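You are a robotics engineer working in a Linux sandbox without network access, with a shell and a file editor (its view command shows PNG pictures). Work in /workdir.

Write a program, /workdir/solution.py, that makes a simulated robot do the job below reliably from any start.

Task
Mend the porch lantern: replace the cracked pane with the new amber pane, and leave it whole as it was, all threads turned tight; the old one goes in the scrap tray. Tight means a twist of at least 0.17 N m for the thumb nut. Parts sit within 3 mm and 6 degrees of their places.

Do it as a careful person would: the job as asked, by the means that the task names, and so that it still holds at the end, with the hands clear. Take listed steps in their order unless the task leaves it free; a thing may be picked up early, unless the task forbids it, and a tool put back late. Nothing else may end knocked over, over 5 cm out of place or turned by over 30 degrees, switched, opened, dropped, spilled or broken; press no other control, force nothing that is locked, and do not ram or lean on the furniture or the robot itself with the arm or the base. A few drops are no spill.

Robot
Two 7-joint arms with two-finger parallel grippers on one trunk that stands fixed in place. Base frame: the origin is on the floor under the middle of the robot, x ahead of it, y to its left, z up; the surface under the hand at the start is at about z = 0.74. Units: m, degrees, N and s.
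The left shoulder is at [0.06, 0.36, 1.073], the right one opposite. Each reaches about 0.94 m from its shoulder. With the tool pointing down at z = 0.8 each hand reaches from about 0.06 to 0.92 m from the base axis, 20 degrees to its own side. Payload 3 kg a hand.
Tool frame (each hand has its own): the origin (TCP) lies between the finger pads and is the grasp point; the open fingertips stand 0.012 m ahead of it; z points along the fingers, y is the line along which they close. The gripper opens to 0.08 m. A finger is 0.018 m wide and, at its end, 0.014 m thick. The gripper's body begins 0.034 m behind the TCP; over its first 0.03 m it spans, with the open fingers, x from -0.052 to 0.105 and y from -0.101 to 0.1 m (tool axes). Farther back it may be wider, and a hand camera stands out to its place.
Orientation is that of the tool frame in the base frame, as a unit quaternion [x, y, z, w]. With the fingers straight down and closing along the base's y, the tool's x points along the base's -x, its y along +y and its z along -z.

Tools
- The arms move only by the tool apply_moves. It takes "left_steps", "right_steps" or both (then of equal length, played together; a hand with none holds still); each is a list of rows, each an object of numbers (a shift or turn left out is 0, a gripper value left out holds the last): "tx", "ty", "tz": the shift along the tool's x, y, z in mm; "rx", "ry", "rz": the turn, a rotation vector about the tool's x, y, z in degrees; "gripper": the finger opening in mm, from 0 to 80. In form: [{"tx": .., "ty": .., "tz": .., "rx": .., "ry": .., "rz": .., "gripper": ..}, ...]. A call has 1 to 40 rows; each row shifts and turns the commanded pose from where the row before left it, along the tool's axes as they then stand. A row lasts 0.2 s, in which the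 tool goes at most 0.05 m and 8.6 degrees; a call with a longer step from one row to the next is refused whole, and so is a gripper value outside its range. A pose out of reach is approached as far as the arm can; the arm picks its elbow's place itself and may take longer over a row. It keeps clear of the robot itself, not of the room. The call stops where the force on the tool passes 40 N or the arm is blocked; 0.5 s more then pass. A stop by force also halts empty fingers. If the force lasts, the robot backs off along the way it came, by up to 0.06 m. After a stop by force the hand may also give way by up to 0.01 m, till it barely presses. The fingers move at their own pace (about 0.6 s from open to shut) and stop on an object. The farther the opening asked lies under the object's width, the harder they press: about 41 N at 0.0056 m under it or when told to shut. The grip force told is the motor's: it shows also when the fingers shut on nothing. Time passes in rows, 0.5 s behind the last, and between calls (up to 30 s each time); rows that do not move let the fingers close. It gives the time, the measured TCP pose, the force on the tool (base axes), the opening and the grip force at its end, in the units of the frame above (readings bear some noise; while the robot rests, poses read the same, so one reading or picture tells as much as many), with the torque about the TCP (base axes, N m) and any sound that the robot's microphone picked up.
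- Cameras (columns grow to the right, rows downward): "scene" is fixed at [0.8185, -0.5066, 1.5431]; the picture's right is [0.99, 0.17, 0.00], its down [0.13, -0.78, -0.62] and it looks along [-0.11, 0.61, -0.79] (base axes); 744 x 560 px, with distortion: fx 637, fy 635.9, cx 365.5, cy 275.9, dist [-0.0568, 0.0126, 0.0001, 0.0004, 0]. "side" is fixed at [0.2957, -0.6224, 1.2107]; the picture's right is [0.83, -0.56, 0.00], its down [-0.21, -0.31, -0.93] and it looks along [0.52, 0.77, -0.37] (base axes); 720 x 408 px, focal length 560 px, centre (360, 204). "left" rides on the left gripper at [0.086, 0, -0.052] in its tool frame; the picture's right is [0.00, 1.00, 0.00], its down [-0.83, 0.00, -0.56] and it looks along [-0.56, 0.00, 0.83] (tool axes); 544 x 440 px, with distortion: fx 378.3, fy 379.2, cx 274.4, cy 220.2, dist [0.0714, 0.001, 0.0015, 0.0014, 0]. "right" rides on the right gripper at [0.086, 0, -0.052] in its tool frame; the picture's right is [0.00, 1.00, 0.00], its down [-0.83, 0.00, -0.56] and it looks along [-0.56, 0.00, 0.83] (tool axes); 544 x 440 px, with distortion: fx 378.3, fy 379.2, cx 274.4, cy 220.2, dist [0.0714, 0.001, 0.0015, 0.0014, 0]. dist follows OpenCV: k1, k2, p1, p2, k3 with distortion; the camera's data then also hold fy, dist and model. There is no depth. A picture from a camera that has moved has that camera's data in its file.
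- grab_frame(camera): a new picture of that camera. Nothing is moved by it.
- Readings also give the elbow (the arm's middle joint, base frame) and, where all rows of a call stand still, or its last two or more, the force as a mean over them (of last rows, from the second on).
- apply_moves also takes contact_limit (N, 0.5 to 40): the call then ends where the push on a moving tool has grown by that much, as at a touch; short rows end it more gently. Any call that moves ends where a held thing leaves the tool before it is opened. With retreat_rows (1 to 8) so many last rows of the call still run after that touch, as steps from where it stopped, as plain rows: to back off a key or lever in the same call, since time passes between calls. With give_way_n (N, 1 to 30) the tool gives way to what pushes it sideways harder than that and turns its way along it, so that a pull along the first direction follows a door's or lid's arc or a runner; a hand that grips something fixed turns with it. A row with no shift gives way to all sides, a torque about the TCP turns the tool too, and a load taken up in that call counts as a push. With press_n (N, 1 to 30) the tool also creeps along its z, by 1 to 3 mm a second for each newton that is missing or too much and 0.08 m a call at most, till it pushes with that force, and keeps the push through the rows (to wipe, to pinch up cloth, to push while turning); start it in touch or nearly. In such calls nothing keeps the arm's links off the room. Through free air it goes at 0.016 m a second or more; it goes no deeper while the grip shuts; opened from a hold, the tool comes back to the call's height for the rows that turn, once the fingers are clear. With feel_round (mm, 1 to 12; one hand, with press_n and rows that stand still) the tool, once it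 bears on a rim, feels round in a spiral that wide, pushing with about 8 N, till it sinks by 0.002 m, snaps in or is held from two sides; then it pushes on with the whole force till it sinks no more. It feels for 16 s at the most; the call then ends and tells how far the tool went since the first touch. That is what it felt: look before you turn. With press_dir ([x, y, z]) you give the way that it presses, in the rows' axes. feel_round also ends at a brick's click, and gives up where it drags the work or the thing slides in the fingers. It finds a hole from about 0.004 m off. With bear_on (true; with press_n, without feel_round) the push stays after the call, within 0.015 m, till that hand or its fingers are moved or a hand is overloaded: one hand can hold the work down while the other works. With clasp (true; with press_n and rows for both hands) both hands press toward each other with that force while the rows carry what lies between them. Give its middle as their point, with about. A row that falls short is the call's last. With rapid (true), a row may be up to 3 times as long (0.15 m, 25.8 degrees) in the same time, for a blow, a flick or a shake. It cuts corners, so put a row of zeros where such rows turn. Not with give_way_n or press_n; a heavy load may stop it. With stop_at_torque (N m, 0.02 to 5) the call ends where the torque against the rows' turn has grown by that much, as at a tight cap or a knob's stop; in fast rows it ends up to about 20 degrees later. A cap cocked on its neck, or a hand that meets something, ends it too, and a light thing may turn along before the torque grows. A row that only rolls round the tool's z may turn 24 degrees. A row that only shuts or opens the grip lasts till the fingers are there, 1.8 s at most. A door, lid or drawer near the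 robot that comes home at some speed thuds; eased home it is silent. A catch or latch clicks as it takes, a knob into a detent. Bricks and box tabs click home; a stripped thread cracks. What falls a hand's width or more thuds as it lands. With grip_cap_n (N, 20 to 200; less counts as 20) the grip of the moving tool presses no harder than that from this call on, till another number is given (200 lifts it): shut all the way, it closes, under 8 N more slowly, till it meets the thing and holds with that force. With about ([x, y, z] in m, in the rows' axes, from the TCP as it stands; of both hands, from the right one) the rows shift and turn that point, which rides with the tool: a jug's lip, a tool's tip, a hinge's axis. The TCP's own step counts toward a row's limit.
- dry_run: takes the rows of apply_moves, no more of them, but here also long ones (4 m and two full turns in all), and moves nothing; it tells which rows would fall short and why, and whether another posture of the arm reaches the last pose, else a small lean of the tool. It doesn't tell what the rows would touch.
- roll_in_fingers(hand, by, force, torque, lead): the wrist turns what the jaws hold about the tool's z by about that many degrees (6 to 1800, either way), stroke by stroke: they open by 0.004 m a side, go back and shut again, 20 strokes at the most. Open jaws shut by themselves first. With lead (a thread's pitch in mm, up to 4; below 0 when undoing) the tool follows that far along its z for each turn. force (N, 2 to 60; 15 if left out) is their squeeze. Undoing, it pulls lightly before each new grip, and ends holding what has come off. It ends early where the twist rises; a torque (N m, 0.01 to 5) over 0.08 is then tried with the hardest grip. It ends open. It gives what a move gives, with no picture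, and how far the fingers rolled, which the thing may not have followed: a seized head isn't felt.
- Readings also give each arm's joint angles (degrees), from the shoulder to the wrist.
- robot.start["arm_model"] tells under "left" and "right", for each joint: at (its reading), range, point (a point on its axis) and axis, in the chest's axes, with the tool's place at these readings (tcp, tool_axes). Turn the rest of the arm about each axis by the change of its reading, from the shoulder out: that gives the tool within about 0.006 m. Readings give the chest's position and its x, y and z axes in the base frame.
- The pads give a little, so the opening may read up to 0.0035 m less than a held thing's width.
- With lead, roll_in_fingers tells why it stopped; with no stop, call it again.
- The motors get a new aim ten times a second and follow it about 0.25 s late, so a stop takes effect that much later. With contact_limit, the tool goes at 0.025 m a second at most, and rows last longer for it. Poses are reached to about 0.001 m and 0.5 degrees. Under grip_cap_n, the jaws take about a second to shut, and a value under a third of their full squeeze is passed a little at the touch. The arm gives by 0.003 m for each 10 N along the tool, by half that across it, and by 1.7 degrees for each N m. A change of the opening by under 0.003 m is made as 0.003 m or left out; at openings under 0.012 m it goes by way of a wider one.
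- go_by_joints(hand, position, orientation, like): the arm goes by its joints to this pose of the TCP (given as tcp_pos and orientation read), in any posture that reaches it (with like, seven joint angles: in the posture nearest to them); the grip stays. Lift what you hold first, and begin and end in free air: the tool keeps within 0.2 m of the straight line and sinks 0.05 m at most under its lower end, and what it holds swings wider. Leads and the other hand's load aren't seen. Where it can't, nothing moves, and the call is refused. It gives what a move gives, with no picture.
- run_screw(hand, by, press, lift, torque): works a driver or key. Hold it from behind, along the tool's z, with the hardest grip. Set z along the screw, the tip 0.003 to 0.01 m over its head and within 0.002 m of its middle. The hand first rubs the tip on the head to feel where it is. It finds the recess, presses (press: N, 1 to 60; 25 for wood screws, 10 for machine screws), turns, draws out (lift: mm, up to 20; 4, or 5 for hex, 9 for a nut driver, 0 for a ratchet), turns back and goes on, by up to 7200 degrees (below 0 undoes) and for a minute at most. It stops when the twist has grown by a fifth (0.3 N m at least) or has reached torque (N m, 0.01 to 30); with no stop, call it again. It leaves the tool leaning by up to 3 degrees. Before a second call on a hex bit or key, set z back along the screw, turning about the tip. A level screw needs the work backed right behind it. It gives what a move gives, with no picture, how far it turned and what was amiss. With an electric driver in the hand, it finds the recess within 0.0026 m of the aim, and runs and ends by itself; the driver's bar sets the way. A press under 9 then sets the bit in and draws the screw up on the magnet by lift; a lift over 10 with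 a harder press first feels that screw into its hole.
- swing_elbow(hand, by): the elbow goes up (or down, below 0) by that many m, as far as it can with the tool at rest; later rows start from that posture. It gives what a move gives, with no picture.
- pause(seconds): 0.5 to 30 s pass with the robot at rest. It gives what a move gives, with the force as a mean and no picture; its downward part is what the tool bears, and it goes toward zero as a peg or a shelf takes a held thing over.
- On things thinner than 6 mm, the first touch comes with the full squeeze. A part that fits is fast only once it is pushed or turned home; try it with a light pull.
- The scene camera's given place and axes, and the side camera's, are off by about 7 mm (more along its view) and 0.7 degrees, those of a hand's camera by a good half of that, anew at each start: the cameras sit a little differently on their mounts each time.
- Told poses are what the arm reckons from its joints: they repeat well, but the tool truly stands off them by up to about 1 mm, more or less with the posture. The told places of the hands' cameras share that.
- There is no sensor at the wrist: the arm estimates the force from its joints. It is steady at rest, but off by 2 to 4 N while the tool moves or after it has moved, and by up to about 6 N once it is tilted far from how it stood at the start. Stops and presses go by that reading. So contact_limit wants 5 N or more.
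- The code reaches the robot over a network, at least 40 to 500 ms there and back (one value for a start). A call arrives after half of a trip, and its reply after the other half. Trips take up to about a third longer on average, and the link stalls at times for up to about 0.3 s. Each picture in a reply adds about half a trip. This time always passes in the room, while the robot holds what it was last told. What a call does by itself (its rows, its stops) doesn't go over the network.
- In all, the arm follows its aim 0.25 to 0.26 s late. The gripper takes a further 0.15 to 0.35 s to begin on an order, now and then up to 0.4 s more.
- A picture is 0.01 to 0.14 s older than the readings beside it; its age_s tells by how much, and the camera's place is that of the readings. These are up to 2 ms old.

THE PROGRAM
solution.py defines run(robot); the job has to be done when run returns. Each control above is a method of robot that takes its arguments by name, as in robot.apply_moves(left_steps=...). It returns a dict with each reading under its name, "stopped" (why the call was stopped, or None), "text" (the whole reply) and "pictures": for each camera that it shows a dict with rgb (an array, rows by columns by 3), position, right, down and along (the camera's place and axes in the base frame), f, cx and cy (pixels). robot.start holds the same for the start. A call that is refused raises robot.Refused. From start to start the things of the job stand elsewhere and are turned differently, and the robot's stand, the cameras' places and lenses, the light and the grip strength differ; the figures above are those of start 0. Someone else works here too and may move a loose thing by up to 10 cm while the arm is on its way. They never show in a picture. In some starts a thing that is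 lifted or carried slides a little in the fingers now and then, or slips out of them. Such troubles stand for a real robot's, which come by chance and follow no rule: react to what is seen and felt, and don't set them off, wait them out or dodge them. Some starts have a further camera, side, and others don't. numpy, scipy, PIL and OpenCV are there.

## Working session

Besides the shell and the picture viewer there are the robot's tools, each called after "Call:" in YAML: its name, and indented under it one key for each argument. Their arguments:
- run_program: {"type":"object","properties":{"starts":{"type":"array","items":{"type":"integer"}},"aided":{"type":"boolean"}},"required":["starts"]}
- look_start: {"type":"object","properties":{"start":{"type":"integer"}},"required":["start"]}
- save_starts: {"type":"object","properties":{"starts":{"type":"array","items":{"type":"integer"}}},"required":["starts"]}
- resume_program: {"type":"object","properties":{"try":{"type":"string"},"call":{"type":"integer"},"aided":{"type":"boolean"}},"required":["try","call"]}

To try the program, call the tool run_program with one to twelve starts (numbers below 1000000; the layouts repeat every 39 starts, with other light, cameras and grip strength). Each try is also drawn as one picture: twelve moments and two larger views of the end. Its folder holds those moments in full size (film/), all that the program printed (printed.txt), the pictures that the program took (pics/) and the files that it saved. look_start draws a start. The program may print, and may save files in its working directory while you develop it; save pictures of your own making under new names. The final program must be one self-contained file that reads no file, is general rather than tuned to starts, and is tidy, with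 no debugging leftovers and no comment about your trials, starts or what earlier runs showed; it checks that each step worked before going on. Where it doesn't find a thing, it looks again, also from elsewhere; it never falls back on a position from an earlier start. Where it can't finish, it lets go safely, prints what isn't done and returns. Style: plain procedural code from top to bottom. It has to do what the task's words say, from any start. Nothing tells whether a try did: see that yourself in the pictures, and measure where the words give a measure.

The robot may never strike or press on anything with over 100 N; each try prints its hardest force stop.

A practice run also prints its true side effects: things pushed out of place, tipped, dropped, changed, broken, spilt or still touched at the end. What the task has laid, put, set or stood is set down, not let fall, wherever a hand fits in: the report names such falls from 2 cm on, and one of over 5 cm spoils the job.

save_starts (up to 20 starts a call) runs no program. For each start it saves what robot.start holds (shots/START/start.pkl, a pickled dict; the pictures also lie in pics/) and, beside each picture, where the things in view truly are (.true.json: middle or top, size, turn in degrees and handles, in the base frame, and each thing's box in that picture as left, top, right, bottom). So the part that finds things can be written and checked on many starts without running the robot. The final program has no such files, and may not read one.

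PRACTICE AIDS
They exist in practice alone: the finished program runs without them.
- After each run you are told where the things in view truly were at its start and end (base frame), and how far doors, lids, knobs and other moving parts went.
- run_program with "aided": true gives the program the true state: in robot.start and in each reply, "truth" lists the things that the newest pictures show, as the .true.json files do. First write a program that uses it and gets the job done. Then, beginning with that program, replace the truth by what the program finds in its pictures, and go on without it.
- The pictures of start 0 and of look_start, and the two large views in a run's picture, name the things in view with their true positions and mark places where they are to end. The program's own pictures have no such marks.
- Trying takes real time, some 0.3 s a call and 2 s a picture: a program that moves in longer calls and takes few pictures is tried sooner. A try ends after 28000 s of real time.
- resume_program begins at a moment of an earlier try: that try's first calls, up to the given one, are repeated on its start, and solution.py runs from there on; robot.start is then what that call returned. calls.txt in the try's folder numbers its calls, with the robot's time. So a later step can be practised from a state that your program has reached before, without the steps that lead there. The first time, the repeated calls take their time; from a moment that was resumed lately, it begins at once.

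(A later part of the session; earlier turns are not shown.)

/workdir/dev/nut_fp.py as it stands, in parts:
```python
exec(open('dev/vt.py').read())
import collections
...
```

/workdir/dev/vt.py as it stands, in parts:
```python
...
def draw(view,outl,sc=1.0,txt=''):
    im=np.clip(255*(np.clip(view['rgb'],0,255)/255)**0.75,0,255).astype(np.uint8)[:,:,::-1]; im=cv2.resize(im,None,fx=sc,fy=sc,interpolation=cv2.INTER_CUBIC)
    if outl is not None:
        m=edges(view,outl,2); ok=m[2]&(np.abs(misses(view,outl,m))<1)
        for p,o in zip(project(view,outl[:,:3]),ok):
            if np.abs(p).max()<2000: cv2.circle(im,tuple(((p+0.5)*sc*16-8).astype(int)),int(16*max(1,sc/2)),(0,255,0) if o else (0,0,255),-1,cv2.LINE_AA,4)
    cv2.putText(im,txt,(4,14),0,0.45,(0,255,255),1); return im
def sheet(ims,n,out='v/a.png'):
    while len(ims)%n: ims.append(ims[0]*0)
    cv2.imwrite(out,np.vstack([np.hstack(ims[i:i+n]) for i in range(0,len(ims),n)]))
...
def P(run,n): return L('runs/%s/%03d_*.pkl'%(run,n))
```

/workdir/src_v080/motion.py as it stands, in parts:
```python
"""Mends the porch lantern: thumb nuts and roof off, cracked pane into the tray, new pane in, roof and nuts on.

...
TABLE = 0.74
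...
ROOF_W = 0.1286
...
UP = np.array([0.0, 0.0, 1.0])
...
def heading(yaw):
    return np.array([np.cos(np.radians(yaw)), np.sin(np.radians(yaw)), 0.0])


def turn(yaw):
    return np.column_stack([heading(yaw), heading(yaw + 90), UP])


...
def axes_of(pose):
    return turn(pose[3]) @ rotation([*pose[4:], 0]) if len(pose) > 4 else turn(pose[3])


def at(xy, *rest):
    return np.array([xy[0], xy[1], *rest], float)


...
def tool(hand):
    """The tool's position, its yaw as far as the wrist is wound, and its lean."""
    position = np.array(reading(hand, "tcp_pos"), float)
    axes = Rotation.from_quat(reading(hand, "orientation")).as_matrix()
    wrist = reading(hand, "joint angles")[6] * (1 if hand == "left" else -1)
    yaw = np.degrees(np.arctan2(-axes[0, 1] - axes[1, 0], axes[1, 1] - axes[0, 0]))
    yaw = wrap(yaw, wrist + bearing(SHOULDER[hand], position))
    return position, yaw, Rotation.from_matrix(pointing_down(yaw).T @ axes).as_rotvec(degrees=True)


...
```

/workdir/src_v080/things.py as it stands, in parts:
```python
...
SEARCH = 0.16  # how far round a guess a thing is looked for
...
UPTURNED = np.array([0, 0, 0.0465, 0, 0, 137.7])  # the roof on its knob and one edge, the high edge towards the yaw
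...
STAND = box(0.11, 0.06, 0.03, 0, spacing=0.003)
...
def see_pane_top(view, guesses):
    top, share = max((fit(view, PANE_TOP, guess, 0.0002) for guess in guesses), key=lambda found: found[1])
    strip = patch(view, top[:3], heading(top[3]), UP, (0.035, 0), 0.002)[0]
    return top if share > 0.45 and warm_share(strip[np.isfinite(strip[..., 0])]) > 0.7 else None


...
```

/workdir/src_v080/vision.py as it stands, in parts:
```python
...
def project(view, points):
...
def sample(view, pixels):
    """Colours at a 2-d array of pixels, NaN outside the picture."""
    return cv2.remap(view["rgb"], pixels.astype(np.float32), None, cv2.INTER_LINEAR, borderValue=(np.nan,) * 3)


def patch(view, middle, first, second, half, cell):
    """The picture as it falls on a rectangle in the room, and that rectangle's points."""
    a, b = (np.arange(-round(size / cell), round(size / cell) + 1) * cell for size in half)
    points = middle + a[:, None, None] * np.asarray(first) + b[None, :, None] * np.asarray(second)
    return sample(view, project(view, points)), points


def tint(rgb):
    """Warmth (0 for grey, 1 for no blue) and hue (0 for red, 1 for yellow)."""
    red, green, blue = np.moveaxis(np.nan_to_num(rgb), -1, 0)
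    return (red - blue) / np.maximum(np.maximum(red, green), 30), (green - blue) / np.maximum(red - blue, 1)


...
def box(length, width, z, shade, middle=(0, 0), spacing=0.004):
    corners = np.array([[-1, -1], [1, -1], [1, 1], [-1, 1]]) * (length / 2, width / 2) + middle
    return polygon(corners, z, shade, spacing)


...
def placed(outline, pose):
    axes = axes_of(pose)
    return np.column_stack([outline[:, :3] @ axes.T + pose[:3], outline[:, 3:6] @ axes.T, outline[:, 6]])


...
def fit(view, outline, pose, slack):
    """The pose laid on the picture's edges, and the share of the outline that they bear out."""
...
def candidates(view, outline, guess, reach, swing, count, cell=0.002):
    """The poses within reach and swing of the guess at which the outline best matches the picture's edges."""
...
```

View /workdir/v/a.png

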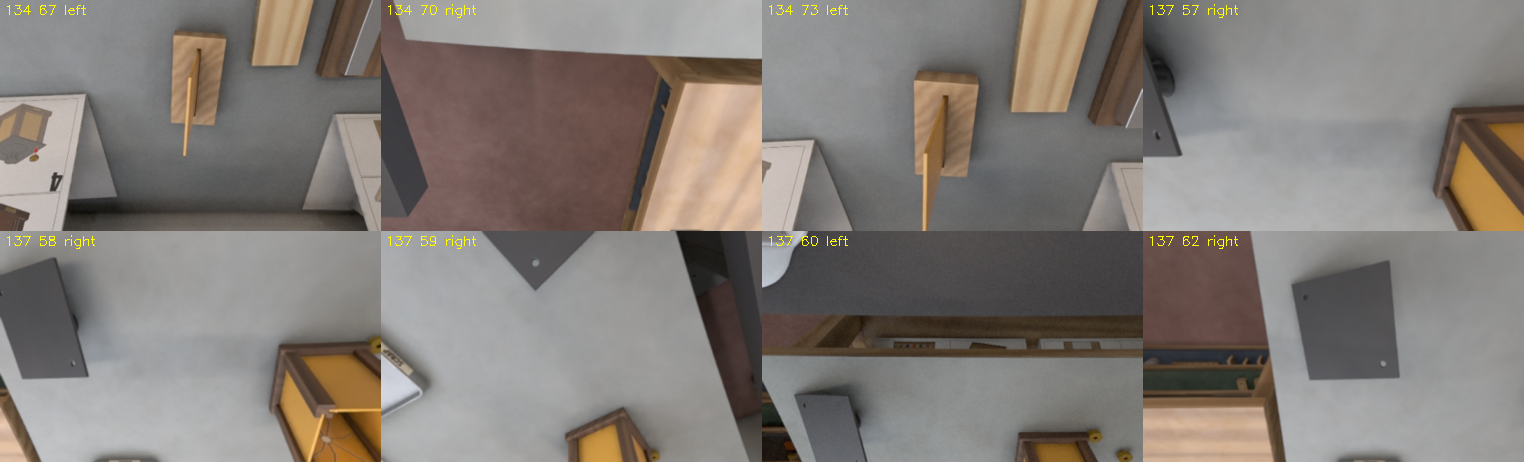

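```bash
cd /workdir && cat > /tmp/t2.py <<'E'
exec(open('dev/vt.py').read())
O=placed(box(ROOF_W,ROOF_W,0.002,0),UPTURNED).round(3)
ims=[]
for r,n in [('081_start137',n) for n in (58,60,62)]:
    v,d,h=P(r,n); T=np.array([.346,-.285,TABLE,0])
    c=candidates(v,O,at(d['state']['roof'][:2]+{58:(0,0),60:(-.18,0),62:(0,-.2)}[n],TABLE,0),SEARCH,180,12)
    for q in c[:3]:
      p,s=fit(v,O,q,0.002)
      pose=np.append(p,(0,0))+UPTURNED
      face = sample(v, project(v, placed(box(0.06, 0.1, 0, 0), pose)[None, :, :3]))
      sight = pose[:3] - v["position"]
      print(h,n,p,'%.2f'%s,'std %.2f dark %.2f facing %.2f'%(face.mean(axis=2).std()/face.mean(),face.mean()/np.percentile(v['rgb'],75),sight @ axes_of(pose)[:, 2]/np.linalg.norm(sight)), fit(v,box(ROOF_W,ROOF_W,0.002,0),pose,0.002))
    if n in (60,62): ims.append(draw(v,placed(O,fit(v,O,c[0],0.002)[0]),1.3,str(n)))
sheet(ims,2)
v,d,h=P('081_start134',67); g=d['state']['new pane']
for stand in candidates(v, STAND, at(g, TABLE, g[3]), SEARCH, 90, 3):
    stand, share = fit(v, STAND, stand, 0.0002); across = heading(stand[3] + 90)
    for offs in ((-0.006,0,0.006),(-0.012,-0.006,0,0.006,0.012)):
        top=see_pane_top(v,[at(stand[:3] + off * across, TABLE + 0.127, stand[3]) for off in offs])
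        if top is not None:
            face = patch(v, top[:3] - 0.02 * UP, heading(top[3]), UP, (0.035, 0), 0.002)[0]
            print(share,top*[1000,1000,1000,1],(top - stand)[:3] @ turn(stand[3])*1000,np.median(tint(face), axis=(1, 2)))
        else: print(share,None)
E
python3 /tmp/t2.py
```

```text
right 58 [  0.56  -0.32   0.74 176.39] 0.31 std 0.29 dark 0.98 facing -0.02 (array([  0.56,  -0.31,   0.79, 171.1 ,  -8.69, 135.17]), np.float64(0.3671875))
right 58 [  0.57  -0.21   0.74 171.48] 0.57 std 0.21 dark 0.75 facing -0.03 (array([  0.57,  -0.21,   0.79, 163.85, -14.82, 138.75]), np.float64(0.5))
right 58 [ 0.33 -0.23  0.74 92.61] 0.23 std 0.26 dark 0.72 facing 0.41 (array([  0.33,  -0.23,   0.79,  87.15,  -8.34, 138.68]), np.float64(0.265625))
left 60 [  0.18  -0.14   0.74 179.67] 0.62 std 0.29 dark 0.38 facing 0.38 (array([  0.18,  -0.14,   0.79, 182.88,   5.23, 137.65]), np.float64(0.609375))
left 60 [   0.18   -0.14    0.74 -180.33] 0.62 std 0.29 dark 0.38 facing 0.38 (array([   0.18,   -0.14,    0.79, -177.12,    5.23,  137.65]), np.float64(0.609375))
left 60 [  0.18  -0.12   0.74 179.68] 0.67 std 0.25 dark 0.33 facing 0.38 (array([  0.18,  -0.12,   0.79, 180.04,   0.65, 137.64]), np.float64(0.6875))
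right 62 [ 0.34 -0.3   0.74  1.05] 0.34 std 0.11 dark 0.42 facing 0.94 (array([  0.34,  -0.29,   0.79, -26.24, -29.42, 132.28]), np.float64(0.546875))
right 62 [  0.4   -0.28   0.74 181.04] 0.33 std 0.03 dark 0.47 facing 0.30 (array([  0.4 ,  -0.28,   0.79, 186.35,   9.86, 137.28]), np.float64(0.53125))
right 62 [  0.45  -0.47   0.74 179.83] 0.59 std 0.15 dark 0.48 facing 0.17 (array([  0.45,  -0.48,   0.79, 186.08,  12.1 , 137.27]), np.float64(0.632))
0.9824561403508771 None
0.9824561403508771 [792.93 326.71 866.98  -4.14] [  0.51 -10.45 126.98] [0.53 0.53]
0.8421052631578947 None
0.8421052631578947 [787.07 327.15 867.    -4.13] [ -0.51 -10.45 127.  ] [0.53 0.52]
0.7543859649122807 None
0.7543859649122807 [780.96 327.57 867.    -4.13] [  0.15 -10.48 127.  ] [0.53 0.52]
```

View /workdir/v/a.png

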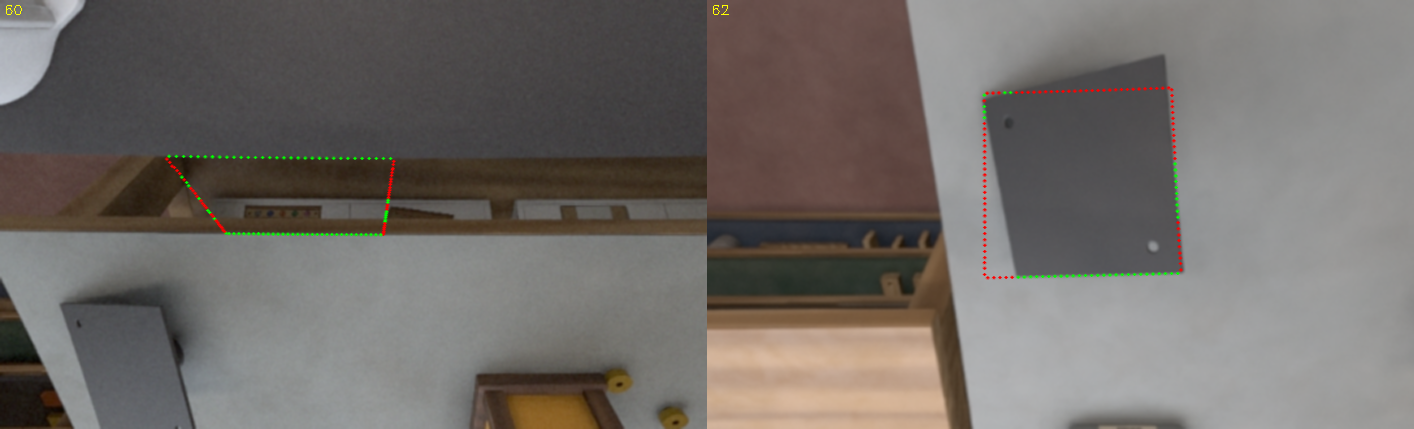

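```bash
cd /workdir && wc -l src/*.py && cat src/things.py
```

```text
  972 src/job.py
  218 src/motion.py
  258 src/things.py
  183 src/vision.py
 1631 total


# The things of the job, as the cameras see them

SEARCH = 0.16  # how far round a guess a thing is looked for
CRACKED = 0.02  # the share of dark lines from which a pane counts as cracked
STUDS = np.array([[-SIDE, SIDE], [SIDE, -SIDE]])
ROOF = np.vstack([box(ROOF_W, ROOF_W, 0.003, 0), circle(0.036, 0.004, 0, 32), circle(0.017, 0.047, 0)])
UPTURNED = np.array([0, 0, 0.0465, 0, 0, 137.7])  # the roof on its knob and one edge, the high edge towards the yaw
ROOF_WITH_NUTS = np.vstack([ROOF] + [placed(circle(0.01185, 0.018, 1), at(stud, 0, 0)) for stud in STUDS])
ROOF_WITH_HOLES = np.vstack([ROOF] + [placed(circle(0.0045, 0.004, 0, 12), at(stud, 0, 0)) for stud in STUDS])
NUT, UPTURNED_NUT = (np.vstack([circle(0.01185, z, 1, 36), circle(0.0034, 0, -1, 12)]) for z in (0, -0.005))
PANE_TOP = np.vstack([box(PANE_W, PANE_T, 0, 1)] + [box(PANE_W, PANE_T, 0, 1, spacing=1)[1::2]] * 3)
WALL = np.vstack([box(PANE_W, PANE_T, -0.001, 1, (0, SIDE), 0.006), box(0.018, 0.018, 0, 0, (SIDE, SIDE), 0.002)])
FRAME = np.vstack([placed(WALL, at((0, 0), 0, yaw)) for yaw in (0, 90, 180, 270)])
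TRAY_RIM = np.vstack([box(0.154, 0.123, 0.025, -1), box(0.16, 0.13, 0.025, 1)])
TRAY = np.vstack([TRAY_RIM, box(0.15, 0.119, 0.004, 1)])
STAND = box(0.11, 0.06, 0.03, 0, spacing=0.003)
FLAT_PANE = box(PANE_H, PANE_W, PANE_T / 2, 1)
WALL_HULL = np.vstack([box(0.016, 0.1, z, 0, (SIDE, 0)) for z in (0, SEAT - POST_TOP)])
CORNERS = np.array([[-1, -1, 0], [1, -1, 0], [1, 1, 0], [-1, 1, 0]]) * (PANE_W / 2, PANE_H / 2, 0)
PANE_RIM = np.linspace(CORNERS, np.roll(CORNERS, -1, axis=0), 6, endpoint=False).reshape(-1, 3)


def ring(view, middle, radius):
    """The colours in view on a level circle."""
    points = middle + radius * np.array([[heading(angle) for angle in range(0, 360, 15)]])
    colours = sample(view, project(view, points))[0]
    return colours[np.isfinite(colours[:, 0])]


def warm_share(colours):
    return np.mean(tint(colours)[0] > 0.28) if colours.size else 0.5


def see_roof(view, guess, slack=0.0002):
    """The roof's pose, turned so that its holes lie at STUDS and as near to the guess as that allows."""
    pose, share = match(view, ROOF, guess, SEARCH, 45, max(slack, view["slack"]))
    if share < 0.6 or warm_share(ring(view, pose[:3] + 0.004 * UP, 0.044)) > 0.4:
        return None
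    marks = np.ones(2)
    for quarter in (0, 1):
        for hole in STUDS:
            middle = pose[:3] + turn(pose[3] + 90 * quarter) @ at(hole, 0.004)
            spot, around = ring(view, middle, 0.0028), ring(view, middle, 0.015)
            if len(spot) and len(around):
                marks[quarter] = max(marks[quarter], np.abs(spot - np.median(around, axis=0)).mean())
    return at(pose, pose[2], wrap(pose[3] + 90 * (marks[1] > 2.5 * marks[0] + 2), guess[3], 180))


def see_askew_roof(view, guess):
    """The pose and tilt of a roof that lies with its knob up, whether level or not."""
    tilts = [(0, 0)] + [angle * heading(way)[:2] for angle in (9, 20) for way in range(0, 360, 60)]
    starts = [np.append(pose, tilt) for pose in candidates(view, ROOF, guess[:4], SEARCH, 45, 3) for tilt in tilts]
    pose = max((fit(view, ROOF, start, 0.02) for start in starts), key=lambda found: found[1])[0]
    pose, share = fit(view, ROOF, pose, 0.02)
    return pose if share > 0.7 and warm_share(ring(view, pose[:3] + 0.004 * UP, 0.044)) < 0.4 else None


def see_upturned_roof(view, guess):
    """The pose and tilt of a roof that lies upside down on the table."""
    outline, found = placed(box(ROOF_W, ROOF_W, 0.002, 0), UPTURNED).round(3), []
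    for start in candidates(view, outline, at(guess, TABLE, 0), SEARCH, 180, 12):
        pose, share = fit(view, outline, start, 0.002)
        pose = np.append(pose, (0, 0)) + UPTURNED
        face = sample(view, project(view, placed(box(0.06, 0.1, 0, 0), pose)[None, :, :3])).mean(axis=2)
        sight = (pose[:3] - view["position"]) / np.linalg.norm(pose[:3] - view["position"])
        plain, dark = face.std() < 0.2 * face.mean(), face.mean() < 0.75 * np.percentile(view["rgb"], 75)
        if share > 0.85 and plain and dark and sight @ axes_of(pose)[:, 2] > 0.2:
            found.append((share, pose))
    return max(found, key=lambda pair: pair[0], default=(0, None))[1]


def see_loose_roof(view, guess, slack=0.0002):
    """The roof's pose, which goes on with its tilt unless it lies level."""
    roof = see_roof(view, guess[:4], slack)
    if roof is None or np.hypot(*fit(view, ROOF, np.append(roof, (0, 0)), 0.02)[0][4:]) > 3:
        roof = see_askew_roof(view, guess)
    return see_upturned_roof(view, guess) if roof is None and guess[2] < POST_TOP else roof


def see_held_roof(view, guess):
    """The pose of the roof in the fingers, which may have slid down from the guess."""
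    fits = [fit(view, ROOF_WITH_HOLES, guess - (0, 0, slide, 0), 0.002) for slide in np.arange(5) * 0.002]
    pose, share = fit(view, ROOF_WITH_HOLES, max(fits, key=lambda found: found[1])[0], 0.002)
    return pose if share > 0.42 else None


def see_frame(view, guess):
    """The pose of the open lantern's top."""
    pose, share = match(view, FRAME, guess, SEARCH, 44)
    return pose if share > 0.45 else None


def see_tray(view, guess):
    pose, share = match(view, TRAY, guess, SEARCH, 90)
    return pose if share > 0.4 and warm_share(ring(view, pose[:3] + 0.025 * UP, 0.059)) < 0.45 else None


def see_pane_top(view, guesses):
    top, share = max((fit(view, PANE_TOP, guess, 0.0002) for guess in guesses), key=lambda found: found[1])
    strip = patch(view, top[:3], heading(top[3]), UP, (0.035, 0), 0.002)[0]
    return top if share > 0.45 and warm_share(strip[np.isfinite(strip[..., 0])]) > 0.7 else None


def see_new_pane(view, guess):
    """The pose of the top edge of the pane in its stand, and then the pane's lean."""
    found = []
    for stand in candidates(view, STAND, at(guess, TABLE, guess[3]), SEARCH, 90, 16):
        stand, share = fit(view, STAND, stand, 0.0002)
        across = heading(stand[3] + 90)
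        guesses = [at(stand[:3] + off * across, TABLE + 0.127, stand[3]) for off in (-0.006, 0, 0.006)]
        top = see_pane_top(view, guesses) if share > 0.6 else None
        if top is not None:
            along, aside, _ = (top - stand)[:3] @ turn(stand[3])
            lean = np.degrees(aside / PANE_H)
            face = patch(view, top[:3] - 0.02 * UP, heading(top[3]), UP, (0.035, 0), 0.002)[0]
            warmth, hue = np.median(tint(face), axis=(1, 2))
            if abs(along) < 0.005 and abs(lean) < 4.5 and warmth > 0.435 and hue > 0.43:
                found.append((share + warmth, np.append(top, lean)))
    return max(found, key=lambda pair: pair[0], default=(0, None))[1]


def see_nut(view, guess, slack=0.0002):
    """The pose of an upright nut's top."""
    pose, share = match(view, NUT, guess, 0.008, 0, slack)
    upright = share > max(0.6, match(view, UPTURNED_NUT, guess, 0.008, 0, slack)[1])
    return pose if upright and warm_share(ring(view, pose[:3], 0.008)) > 0.75 else None


def blobs(view, mask, z):
    """Middle, width, length and lengthwise direction of each compact patch of the mask, were it at that height."""
    mask = cv2.morphologyEx(mask.astype(np.uint8), cv2.MORPH_OPEN, np.ones((3, 3)))
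    found = []
    for rim in cv2.findContours(mask, cv2.RETR_EXTERNAL, cv2.CHAIN_APPROX_NONE)[0]:
        hull = cv2.moments(cv2.convexHull(rim))
        whole = rim.min() > 0 and (rim.max(axis=0) < np.flip(mask.shape) - 1).all()
        if whole and hull["m00"] > 15 and cv2.contourArea(rim) > 0.75 * hull["m00"]:
            centre = np.array([hull["m10"], hull["m01"]]) / hull["m00"]
            slant = np.degrees(np.arctan2(2 * hull["mu11"], hull["mu20"] - hull["mu02"])) / 2
            middle, further = on_level(view, centre, z), on_level(view, centre + heading(slant)[:2], z)
            pixel = (middle - view["position"]) @ view["axes"][:, 2] / view["lens"][0, 0]
            found.append((middle, *(np.sort(cv2.minAreaRect(rim)[1]) + 1) * pixel, heading(bearing(middle, further))))
    return found


def see_stud(view, guess):
    """The top of a bare stud that stands out of the roof."""
    for middle, width, length, _ in blobs(view, tint(view["rgb"])[0] > 0.28, (ROOF_TOP + STUD_TOP) / 2):
        if apart(middle, guess) < 0.005 and 0.004 < width < 0.009 and length < 0.015:
            return at(middle, STUD_TOP)
    return None


def see_nuts_on(view, level):
    """The middles of the nuts that lie on that level, flat or on their rims, singly or touching each other."""
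    warmth, hue = tint(view["rgb"])
    nuts = []
    for middle, width, length, along in blobs(view, (warmth > 0.33) & (hue > 0.59), level + 0.009):
        parts = [middle] if length < 0.036 else [middle + end * (length / 2 - 0.012) * along for end in (-1, 1)]
        sized = (0.0125 if length < 0.036 else 0.02) < width < 0.032 and 0.021 < length < 0.058
        if sized and all(warm_share(ring(view, part, 0.021)) < 0.55 for part in parts):
            nuts += parts
    return nuts


def see_cracks(view, middle, across, along, warmth=0.5):
    """The share of dark lines in the pane that lies in those directions, or None if there is no pane."""
    face = patch(view, middle, across, along, (0.022, 0.025), 0.0005)[0]
    glow = face @ GLOW
    if not np.isfinite(glow).all() or np.mean(tint(face)[0] > warmth) < 0.6:
        return None
    return np.mean(glow < 0.85 * cv2.GaussianBlur(glow, (0, 0), 10))


def fit_pane(view, rim, stray):
    """The middle and rotation vector of a pane with those pixels on its rim, and the share of them that bear it out.

    The stray tells how far each pixel of the picture is from where a pane can be.
    """
    sight = cv2.undistortPoints(rim[:, None], view["lens"], view["dist"])

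    def cost(pose):
        points = pose[:3] + PANE_RIM @ rotation(pose[3:]).T
        local = (points[:4] - view["position"]) @ view["axes"]
        corners = local[:, :2] / local[:, 2:]
        sides = np.roll(corners, -1, axis=0) - corners
        inside = ((sight - corners) * sides[:, ::-1] * (1, -1)).sum(axis=2) / np.linalg.norm(sides, axis=1)
        outside = map_coordinates(stray, project(view, points).T[::-1], order=1)
        height = points[:, 2].min() - TABLE - PANE_T / 2
        return np.concatenate([(inside * np.sign(inside.sum())).min(axis=1) * view["lens"][0, 0], 2 * outside, [1000 * height] * 6])

    middle = on_level(view, rim.mean(axis=0), TABLE + 0.03)
    best = min((least_squares(cost, np.append(middle, start), x_scale=[0.001] * 3 + [1] * 3, loss="soft_l1", max_nfev=30)
                for start in Rotation.random(30, random_state=0).as_rotvec(degrees=True)), key=lambda result: result.cost)
    return best.x, np.mean(np.abs(best.fun) < 2.5)


def see_loose_panes(view, walls):
    """The middles and rotation vectors of what may be panes, in any posture, other than the lantern's walls."""
    hidden = np.zeros(view["rgb"].shape[:2], np.uint8)
    for wall in walls:
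        cv2.fillConvexPoly(hidden, cv2.convexHull(project(view, placed(WALL_HULL, wall)[:, :3]).astype(np.int32)), 1)
    hidden[[0, -1]] = hidden[:, [0, -1]] = 1
    warmth, hue = tint(view["rgb"])
    amber = (warmth > 0.36) & (hue > 0.4) & (warmth * view["rgb"][..., 0] > 0.5 * np.median(view["rgb"]))
    amber = cv2.morphologyEx(amber.astype(np.uint8), cv2.MORPH_CLOSE, np.ones((5, 5)))
    amber = cv2.morphologyEx(amber, cv2.MORPH_OPEN, np.ones((5, 5)))
    stray, unsure = cv2.distanceTransform(1 - (amber | hidden), cv2.DIST_L2, 5), cv2.dilate(hidden, np.ones((5, 5)))
    count, labels = cv2.connectedComponents(amber & ~hidden)
    panes = []
    for blob in (labels == label for label in range(1, count)):
        if 1500 < blob.sum() < 50000 and np.median(warmth[blob]) > 0.455 and np.median(hue[blob]) > 0.48:
            rim = cv2.findContours(blob.astype(np.uint8), cv2.RETR_EXTERNAL, cv2.CHAIN_APPROX_NONE)[0][0][:, 0]
            rim = rim[unsure[rim[:, 1], rim[:, 0]] == 0]
            if len(rim) > 130:
                panes.append(fit_pane(view, rim[::len(rim) // 65].astype(float), stray))
    return [pane for pane, share in panes if share > 0.85]


def see_flat_pane(view, guess):
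    """The pose of a pane that lies flat on the table, with the yaw along its length."""
    pose, share = match(view, FLAT_PANE, at(guess, TABLE, 0), 0.08, 90)
    return pose if share > 0.7 and warm_share(ring(view, pose[:3], 0.035)) > 0.7 else None


def see_table_edge(view, guess):
    """Where the table ends on the right."""
    strip, points = patch(view, guess, heading(90), heading(0), (0.08, 0.1), 0.001)
    change = np.abs(np.gradient(np.median(strip, axis=1), axis=0)).sum(axis=1)
    return points[np.argmax(np.nan_to_num(change)), 0, 1]


def see_pane_tip(view, position, axes):
    """The line of sight, in the tool's frame, to the lower corner of the pane in the fingers."""
    near_edge = position + np.array([[PANE_W / 2, 0, 0.04], [PANE_W / 2, 0, 0.18]]) @ axes.T
    (column, row), (top_column, top_row) = project(view, near_edge)
    rows = np.arange(row, max(top_row, 1), -0.25)
    columns = np.interp(rows, (top_row, row), (top_column, column))[:, None] + np.arange(-16, 16.1, 0.25)
    strip = sample(view, np.dstack([columns, np.broadcast_to(rows[:, None], columns.shape)]))
    chroma = strip[..., 0] - strip[..., 2]
    peak = np.median(chroma[:40].max(axis=1))
    labels = cv2.connectedComponents((chroma > peak / 2).astype(np.uint8))[1]
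    pane = labels == labels[0, np.argmax(chroma[0])]
    last = np.flatnonzero(pane.any(axis=1))[-1]
    end = slice(last - 24, last - 7)
    if peak < 30 or not 24 < last < len(rows) - 1 or not 4 < pane[end].sum(axis=1).mean() / 4 < 11:
        return None
    tip = columns[end][pane[end]].mean(), rows[last] - 1.5  # blur shortens the thin edge
    return (view["position"] - position) @ axes, ray(view, tip) @ axes


def see_clearance(view, middle):
    """Points of the table round the middle, and how far each lies from anything but bare table."""
    flat, points = patch(view, at(middle, TABLE), (1, 0, 0), (0, 1, 0), (0.3, 0.3), 0.002)
    light = cv2.GaussianBlur(np.log(flat.mean(axis=2) + 15), (5, 5), 1.0)
    bare = (np.hypot(*np.gradient(light)) < 0.04) & (np.abs(tint(flat)[0]) < 0.2)
    return points, cv2.distanceTransform(np.pad(bare, 1).astype(np.uint8), cv2.DIST_L2, 5)[1:-1, 1:-1] * 0.002
```

```bash
cd /workdir && cat src/vision.py; cat /tmp/t2.py; cat /tmp/t3.py; cat dev/vt.py
```

```text
# Cameras

def mounted(view, mount):
    """The view with its camera shifted and turned by the error of its mount."""
    position, axes = view["told"]
    return dict(view, position=position + axes @ mount[:3], axes=axes @ rotation(mount[3:]))


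def developed(shot, mount):
    """A hand camera's picture above the fingers, white-balanced and smoothed; the mount may be None if unknown."""
    rgb = shot["rgb"][:330].astype(np.float32)
    grey = np.ptp(rgb, axis=2) < 0.22 * rgb.max(axis=2)
    cast = rgb[grey].mean(axis=0) if grey.mean() > 0.05 else np.ones(3, np.float32)
    axes = Rotation.from_matrix(np.column_stack([shot["right"], shot["down"], shot["along"]])).as_matrix()
    lens = np.array([[shot["f"], 0, shot["cx"]], [0, shot.get("fy", shot["f"]), shot["cy"]], [0, 0, 1]])
    view = {"rgb": cv2.GaussianBlur(rgb * (cast.mean() / cast), (0, 0), 0.7), "lens": lens,
            "dist": np.array(shot.get("dist", np.zeros(5)), float), "told": (np.array(shot["position"]), axes),
            "slack": 0.006 if mount is None else 0.0}
    return mounted(view, np.zeros(6) if mount is None else mount)


def project(view, points):
    local = (points - view["position"]) @ view["axes"]
    x, y = np.moveaxis(local[..., :2] / np.maximum(local[..., 2:], 0.001), -1, 0)
    k1, k2, p1, p2, k3 = view["dist"]
    r2 = np.minimum(x * x + y * y, 2.0)
    swell = 1 + r2 * (k1 + r2 * (k2 + r2 * k3))
    bent = [x * swell + 2 * p1 * x * y + p2 * (r2 + 2 * x * x), y * swell + p1 * (r2 + 2 * y * y) + 2 * p2 * x * y]
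    return np.stack(bent, axis=-1) * np.diag(view["lens"])[:2] + view["lens"][:2, 2]


def ray(view, pixel):
    flat = cv2.undistortPoints(np.array([[pixel]], float), view["lens"], view["dist"]).ravel()
    return view["axes"] @ np.append(flat, 1.0)


def on_level(view, pixel, z):
    way = ray(view, pixel)
    return view["position"] + way * (z - view["position"][2]) / way[2]


def sample(view, pixels):
    """Colours at a 2-d array of pixels, NaN outside the picture."""
    return cv2.remap(view["rgb"], pixels.astype(np.float32), None, cv2.INTER_LINEAR, borderValue=(np.nan,) * 3)


def patch(view, middle, first, second, half, cell):
    """The picture as it falls on a rectangle in the room, and that rectangle's points."""
    a, b = (np.arange(-round(size / cell), round(size / cell) + 1) * cell for size in half)
    points = middle + a[:, None, None] * np.asarray(first) + b[None, :, None] * np.asarray(second)
    return sample(view, project(view, points)), points


def tint(rgb):
    """Warmth (0 for grey, 1 for no blue) and hue (0 for red, 1 for yellow)."""
    red, green, blue = np.moveaxis(np.nan_to_num(rgb), -1, 0)
    return (red - blue) / np.maximum(np.maximum(red, green), 30), (green - blue) / np.maximum(red - blue, 1)


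# Outlines: rows of a point, the edge's direction, and 1, -1 or 0 for more, less or any glow on its left

GLOW = np.array([1.0, 0.2, -0.6], np.float32)


def polygon(corners, z, shade, spacing=0.004):
    rows = []
    for start, end in zip(np.array(corners), np.roll(corners, -1, axis=0)):
        length = np.linalg.norm(end - start)
        count = max(round(length / spacing), 1)
        rows += [[*start + (end - start) * (k + 0.5) / count, z, *(end - start) / length, 0, shade] for k in range(count)]
    return np.array(rows)


def box(length, width, z, shade, middle=(0, 0), spacing=0.004):
    corners = np.array([[-1, -1], [1, -1], [1, 1], [-1, 1]]) * (length / 2, width / 2) + middle
    return polygon(corners, z, shade, spacing)


def circle(radius, z, shade, count=24):
    return np.array([[*radius * heading(a)[:2], z, *heading(a + 90), shade] for a in np.arange(count) * 360 / count])


def placed(outline, pose):
    axes = axes_of(pose)
    return np.column_stack([outline[:, :3] @ axes.T + pose[:3], outline[:, 3:6] @ axes.T, outline[:, 6]])


def edges(view, outline, reach):
    """For each outline point: the strongest edge nearby, its normal, whether there is one, and whether it is in view."""
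    pixels = project(view, outline[:, :3])
    along = project(view, outline[:, :3] + 0.0005 * outline[:, 3:6]) - pixels
    along /= np.linalg.norm(along, axis=1, keepdims=True) + 1e-9
    across = along[:, ::-1] * (1, -1)
    steps = np.arange(-2 * reach - 2, 2 * reach + 3) / 2
    line = pixels[:, None] + steps[:, None] * across[:, None]
    profile = np.mean([sample(view, line + k * along[:, None]) for k in (-1.5, 0, 1.5)], axis=0)
    shown = np.isfinite(profile).all(axis=(1, 2))
    slope, steps, shade = np.nan_to_num(profile[:, 4:] - profile[:, :-4]), steps[2:-2], outline[:, 6:]
    strength = np.where(shade == 0, np.sqrt((slope ** 2).mean(axis=2)), shade * (slope @ GLOW))
    before, peak, after = strength[:, :-2], strength[:, 1:-1], strength[:, 2:]
    merit = np.where((peak >= before) & (peak > after) & (peak > 2.5), np.sqrt(np.abs(peak)), 0)
    best = np.arange(len(outline)), np.argmax(merit * np.exp(-(steps[1:-1] / reach) ** 2), axis=1)
    bend = np.minimum(before[best] - 2 * peak[best] + after[best], -1e-6)
    offset = steps[1:-1][best[1]] + np.clip((before[best] - after[best]) / bend / 4, -0.5, 0.5)
    return pixels + offset[:, None] * across, across, shown & (merit[best] > 0), shown


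def misses(view, outline, marks):
    pixels, across, found, _ = marks
    return ((project(view, outline[:, :3]) - pixels) * across).sum(axis=1) * found


def fit(view, outline, pose, slack):
    """The pose laid on the picture's edges, and the share of the outline that they bear out."""
    level, scale = pose[2], np.append([0.001] * 3, np.ones(len(pose) - 3))
    for reach in (6, 3, 2):
        marks = edges(view, placed(outline, pose), reach)

        def cost(change):
            trial = pose + change * scale
            miss = misses(view, placed(outline, trial), marks)
            return np.concatenate([miss / np.sqrt(1 + (3 * miss / reach) ** 2), [(trial[2] - level) / slack], 0.03 * change])

        pose = pose + least_squares(cost, np.zeros(len(pose)), max_nfev=15).x * scale
    close = marks[2] & (np.abs(misses(view, placed(outline, pose), marks)) < 1.0)
    return pose, close.sum() / max(marks[3].sum(), 0.6 * len(outline))


def candidates(view, outline, guess, reach, swing, count, cell=0.002):
    """The poses within reach and swing of the guess at which the outline best matches the picture's edges."""
    size, rim = int(reach / cell) + 1, int(np.linalg.norm(outline[:, :2], axis=1).max() / cell) + 2
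    slopes, fields = {}, {}
    for z in set(outline[:, 2]):
        flat = patch(view, guess[:3] + z * UP, (1, 0, 0), (0, 1, 0), [(size + rim) * cell] * 2, cell / 2)[0]
        flat = cv2.GaussianBlur(flat, (5, 5), 1.0)
        slopes[z] = [np.nan_to_num(slope[::2, ::2]) for slope in np.gradient(flat, axis=(0, 1))]
    yaws = guess[3] + np.arange(-swing, swing + 1, 2.0)
    scores = np.zeros((len(yaws), 2 * size + 1, 2 * size + 1), np.float32)
    for score, yaw in zip(scores, yaws):
        for z, (x, y, _, dx, dy, _, shade) in zip(outline[::2, 2], placed(outline[::2], np.array([0, 0, 0, yaw]))):
            key = z, round(np.degrees(np.arctan2(dy, dx)) / 15) % 24, shade
            if key not in fields:
                cos, sin, _ = heading(key[1] * 15).astype(np.float32)
                across, along = cos * slopes[z][1] - sin * slopes[z][0], cos * slopes[z][0] + sin * slopes[z][1]
                along = np.abs(along).mean(axis=2)
                across = np.maximum(shade * (across @ GLOW), 0) if shade else np.abs(across).mean(axis=2)
                fields[key] = np.maximum(across - along, 0) / (across + along + 1.5)
            row, column = rim + round(x / cell), rim + round(y / cell)
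            score += fields[key][row:row + 2 * size + 1, column:column + 2 * size + 1]
    poses = []
    for _ in range(count):
        layer, row, column = np.unravel_index(np.argmax(scores), scores.shape)
        poses.append(np.array([guess[0] + (row - size) * cell, guess[1] + (column - size) * cell, guess[2], yaws[layer]]))
        scores[max(layer - 4, 0):layer + 5, max(row - 2, 0):row + 3, max(column - 2, 0):column + 3] = 0
    return poses


def match(view, outline, guess, reach, swing, slack=0.0002):
    """The best fit near the guess; slack is how unsure its height is."""
    levels = np.arange(-int(slack / 0.003), int(slack / 0.003) + 1) * 0.006
    fits = [fit(view, outline, pose, slack) for level in levels
            for pose in candidates(view, outline, guess + (0, 0, level, 0), reach, swing, 4)]
    return max(fits, key=lambda found: found[1])


def solve_mount(views, outline, poses):
    """The error of the camera's mount that brings several views of the standing lantern into accord."""
    scale = np.array([0.003, 0.003, 0.006, 0.35, 0.35, 0.35, 0.001, 0.001, 1.0])
    values = np.append(np.zeros(6), np.mean(poses, axis=0)[[0, 1, 3]])
    for spread in (20.0, 1.0, 0.6):
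        marks = [edges(view, placed(outline, pose), 2) for view, pose in zip(views, poses)]

        def cost(change):
            trial = values + change * scale
            shape = placed(outline, np.insert(trial[6:], 2, POST_TOP))
            miss = np.concatenate([misses(mounted(view, trial[:6]), shape, mark) for view, mark in zip(views, marks)])
            return np.concatenate([miss / np.sqrt(1 + (miss / spread) ** 2), 1.5 * (trial / scale)[:6]])

        values = values + least_squares(cost, np.zeros(9)).x * scale
        views, poses = [mounted(view, values[:6]) for view in views], [np.insert(values[6:], 2, POST_TOP)] * len(views)
    return values[:6], poses[0]
exec(open('dev/vt.py').read())
O=placed(box(ROOF_W,ROOF_W,0.002,0),UPTURNED).round(3)
ims=[]
for r,n in [('081_start137',n) for n in (58,60,62)]:
    v,d,h=P(r,n); T=np.array([.346,-.285,TABLE,0])
    c=candidates(v,O,at(d['state']['roof'][:2]+{58:(0,0),60:(-.18,0),62:(0,-.2)}[n],TABLE,0),SEARCH,180,12)
    for q in c[:3]:
      p,s=fit(v,O,q,0.002)
      pose=np.append(p,(0,0))+UPTURNED
      face = sample(v, project(v, placed(box(0.06, 0.1, 0, 0), pose)[None, :, :3]))
      sight = pose[:3] - v["position"]
      print(h,n,p,'%.2f'%s,'std %.2f dark %.2f facing %.2f'%(face.mean(axis=2).std()/face.mean(),face.mean()/np.percentile(v['rgb'],75),sight @ axes_of(pose)[:, 2]/np.linalg.norm(sight)), fit(v,box(ROOF_W,ROOF_W,0.002,0),pose,0.002))
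    if n in (60,62): ims.append(draw(v,placed(O,fit(v,O,c[0],0.002)[0]),1.3,str(n)))
sheet(ims,2)
v,d,h=P('081_start134',67); g=d['state']['new pane']
for stand in candidates(v, STAND, at(g, TABLE, g[3]), SEARCH, 90, 3):
    stand, share = fit(v, STAND, stand, 0.0002); across = heading(stand[3] + 90)
    for offs in ((-0.006,0,0.006),(-0.012,-0.006,0,0.006,0.012)):
        top=see_pane_top(v,[at(stand[:3] + off * across, TABLE + 0.127, stand[3]) for off in offs])
        if top is not None:
            face = patch(v, top[:3] - 0.02 * UP, heading(top[3]), UP, (0.035, 0), 0.002)[0]
            print(share,top*[1000,1000,1000,1],(top - stand)[:3] @ turn(stand[3])*1000,np.median(tint(face), axis=(1, 2)))
        else: print(share,None)
exec(open('dev/vt.py').read())
import random
ok=miss=0
for f in sorted(glob.glob('runs/07[5689]_*/*find_roof.pkl')+glob.glob('runs/070_start103/*find_roof.pkl')):
    v,d,h=L(f); T=tr(d,'lantern roof')
    if not T or T[0]['tilt']<100: continue
    c=np.array(T[0]['centre']); px=project(v,c)
    g=at(c[:2]+(0.04,-0.03),TABLE,0)
    p=see_upturned_roof(v,g)
    inside=40<px[0]<504 and 40<px[1]<290
    if p is not None and apart(p,c)<0.025: ok+=1
    elif p is not None: print('WRONG',f,p,c)
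    elif inside: miss+=1; print('miss',f[5:24],px.astype(int),end='; ')
print(ok,miss)
random.seed(2)
fs=[f for f in glob.glob('runs/06[08]_*/*.pkl') if any(k in f for k in('find_roof','free_place','find_nut','find_loose','lies_in','put_lantern'))]
for f in random.sample(fs,60):
    v,d,h=L(f); g=at(on_level(v,(274,220),TABLE),TABLE,0); T=tr(d,'lantern roof')
    p=see_upturned_roof(v,g)
    if p is not None: print('FALSE',f,p)
import sys,glob,pickle,time,numpy as np,cv2
exec(open('src/motion.py').read()); exec(open('src/vision.py').read()); exec(open('src/things.py').read())
np.set_printoptions(precision=2,suppress=True,linewidth=200)
def load(f,mount=np.zeros(6)):
    d=pickle.load(open(f,'rb')); h,p=list(d['pictures'].items())[0]
    return developed(p,mount),d,h
def tr(d,name): return [t for t in d['truth'] if t['name']==name and 'centre' in t]
def draw(view,outl,sc=1.0,txt=''):
    im=np.clip(255*(np.clip(view['rgb'],0,255)/255)**0.75,0,255).astype(np.uint8)[:,:,::-1]; im=cv2.resize(im,None,fx=sc,fy=sc,interpolation=cv2.INTER_CUBIC)
    if outl is not None:
        m=edges(view,outl,2); ok=m[2]&(np.abs(misses(view,outl,m))<1)
        for p,o in zip(project(view,outl[:,:3]),ok):
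            if np.abs(p).max()<2000: cv2.circle(im,tuple(((p+0.5)*sc*16-8).astype(int)),int(16*max(1,sc/2)),(0,255,0) if o else (0,0,255),-1,cv2.LINE_AA,4)
    cv2.putText(im,txt,(4,14),0,0.45,(0,255,255),1); return im
def sheet(ims,n,out='v/a.png'):
    while len(ims)%n: ims.append(ims[0]*0)
    cv2.imwrite(out,np.vstack([np.hstack(ims[i:i+n]) for i in range(0,len(ims),n)]))
def tpose(t,dz): return np.array([*t['centre'][:2],t['centre'][2]-dz,t['yaw']+90.])
def calib(run,ROOF,verbose=False):
    fs=sorted(glob.glob(run+'/*_mend.pkl'))[3:]; M={}
    for h in('left','right'):
        L=[load(f) for f in fs]; L=[l for l in L if l[2]==h]
        if not L: continue
        T=tpose(tr(L[0][1],'lantern roof')[0],0.027)
        ps=[match(l[0],ROOF,T,0.012,4,0.004)[0] for l in L]
        m,p=solve_mount([l[0] for l in L],ROOF,ps,np.zeros(6)); M[h]=m; M[h+'p']=p
        if verbose:
            e=np.array([fit(mounted(l[0],m),ROOF,p,0.004)[0]-p for l in L])*[1000,1000,1000,1]
            print(run[5:],h[0],m*[1000,1000,1000,1,1,1],'err',(p-T)[[0,1,3]]*[1000,1000,1],'scatter',np.abs(e).max(0))
    return M
def mm_off(v,O,reach=5):
    m=edges(v,O,reach); n=np.cross(O[:,3:6],UP); g=((project(v,O[:,:3]+0.001*n)-project(v,O[:,:3]))*m[1]).sum(1)
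    return np.where(m[2],-misses(v,O,m)/g,np.nan)
MM=pickle.load(open('dev/mounts.pkl','rb'))
def loadc(f):
    v,d,h=load(f); return mounted(v,MM[f.rsplit('/',1)[0],h]),d,h
def L(f):
    if '*' in f: f=sorted(glob.glob(f))[0]
    d=pickle.load(open(f,'rb')); h,p=list(d['pictures'].items())[0]
    return developed(p,d['mount']),d,h
def P(run,n): return L('runs/%s/%03d_*.pkl'%(run,n))
```

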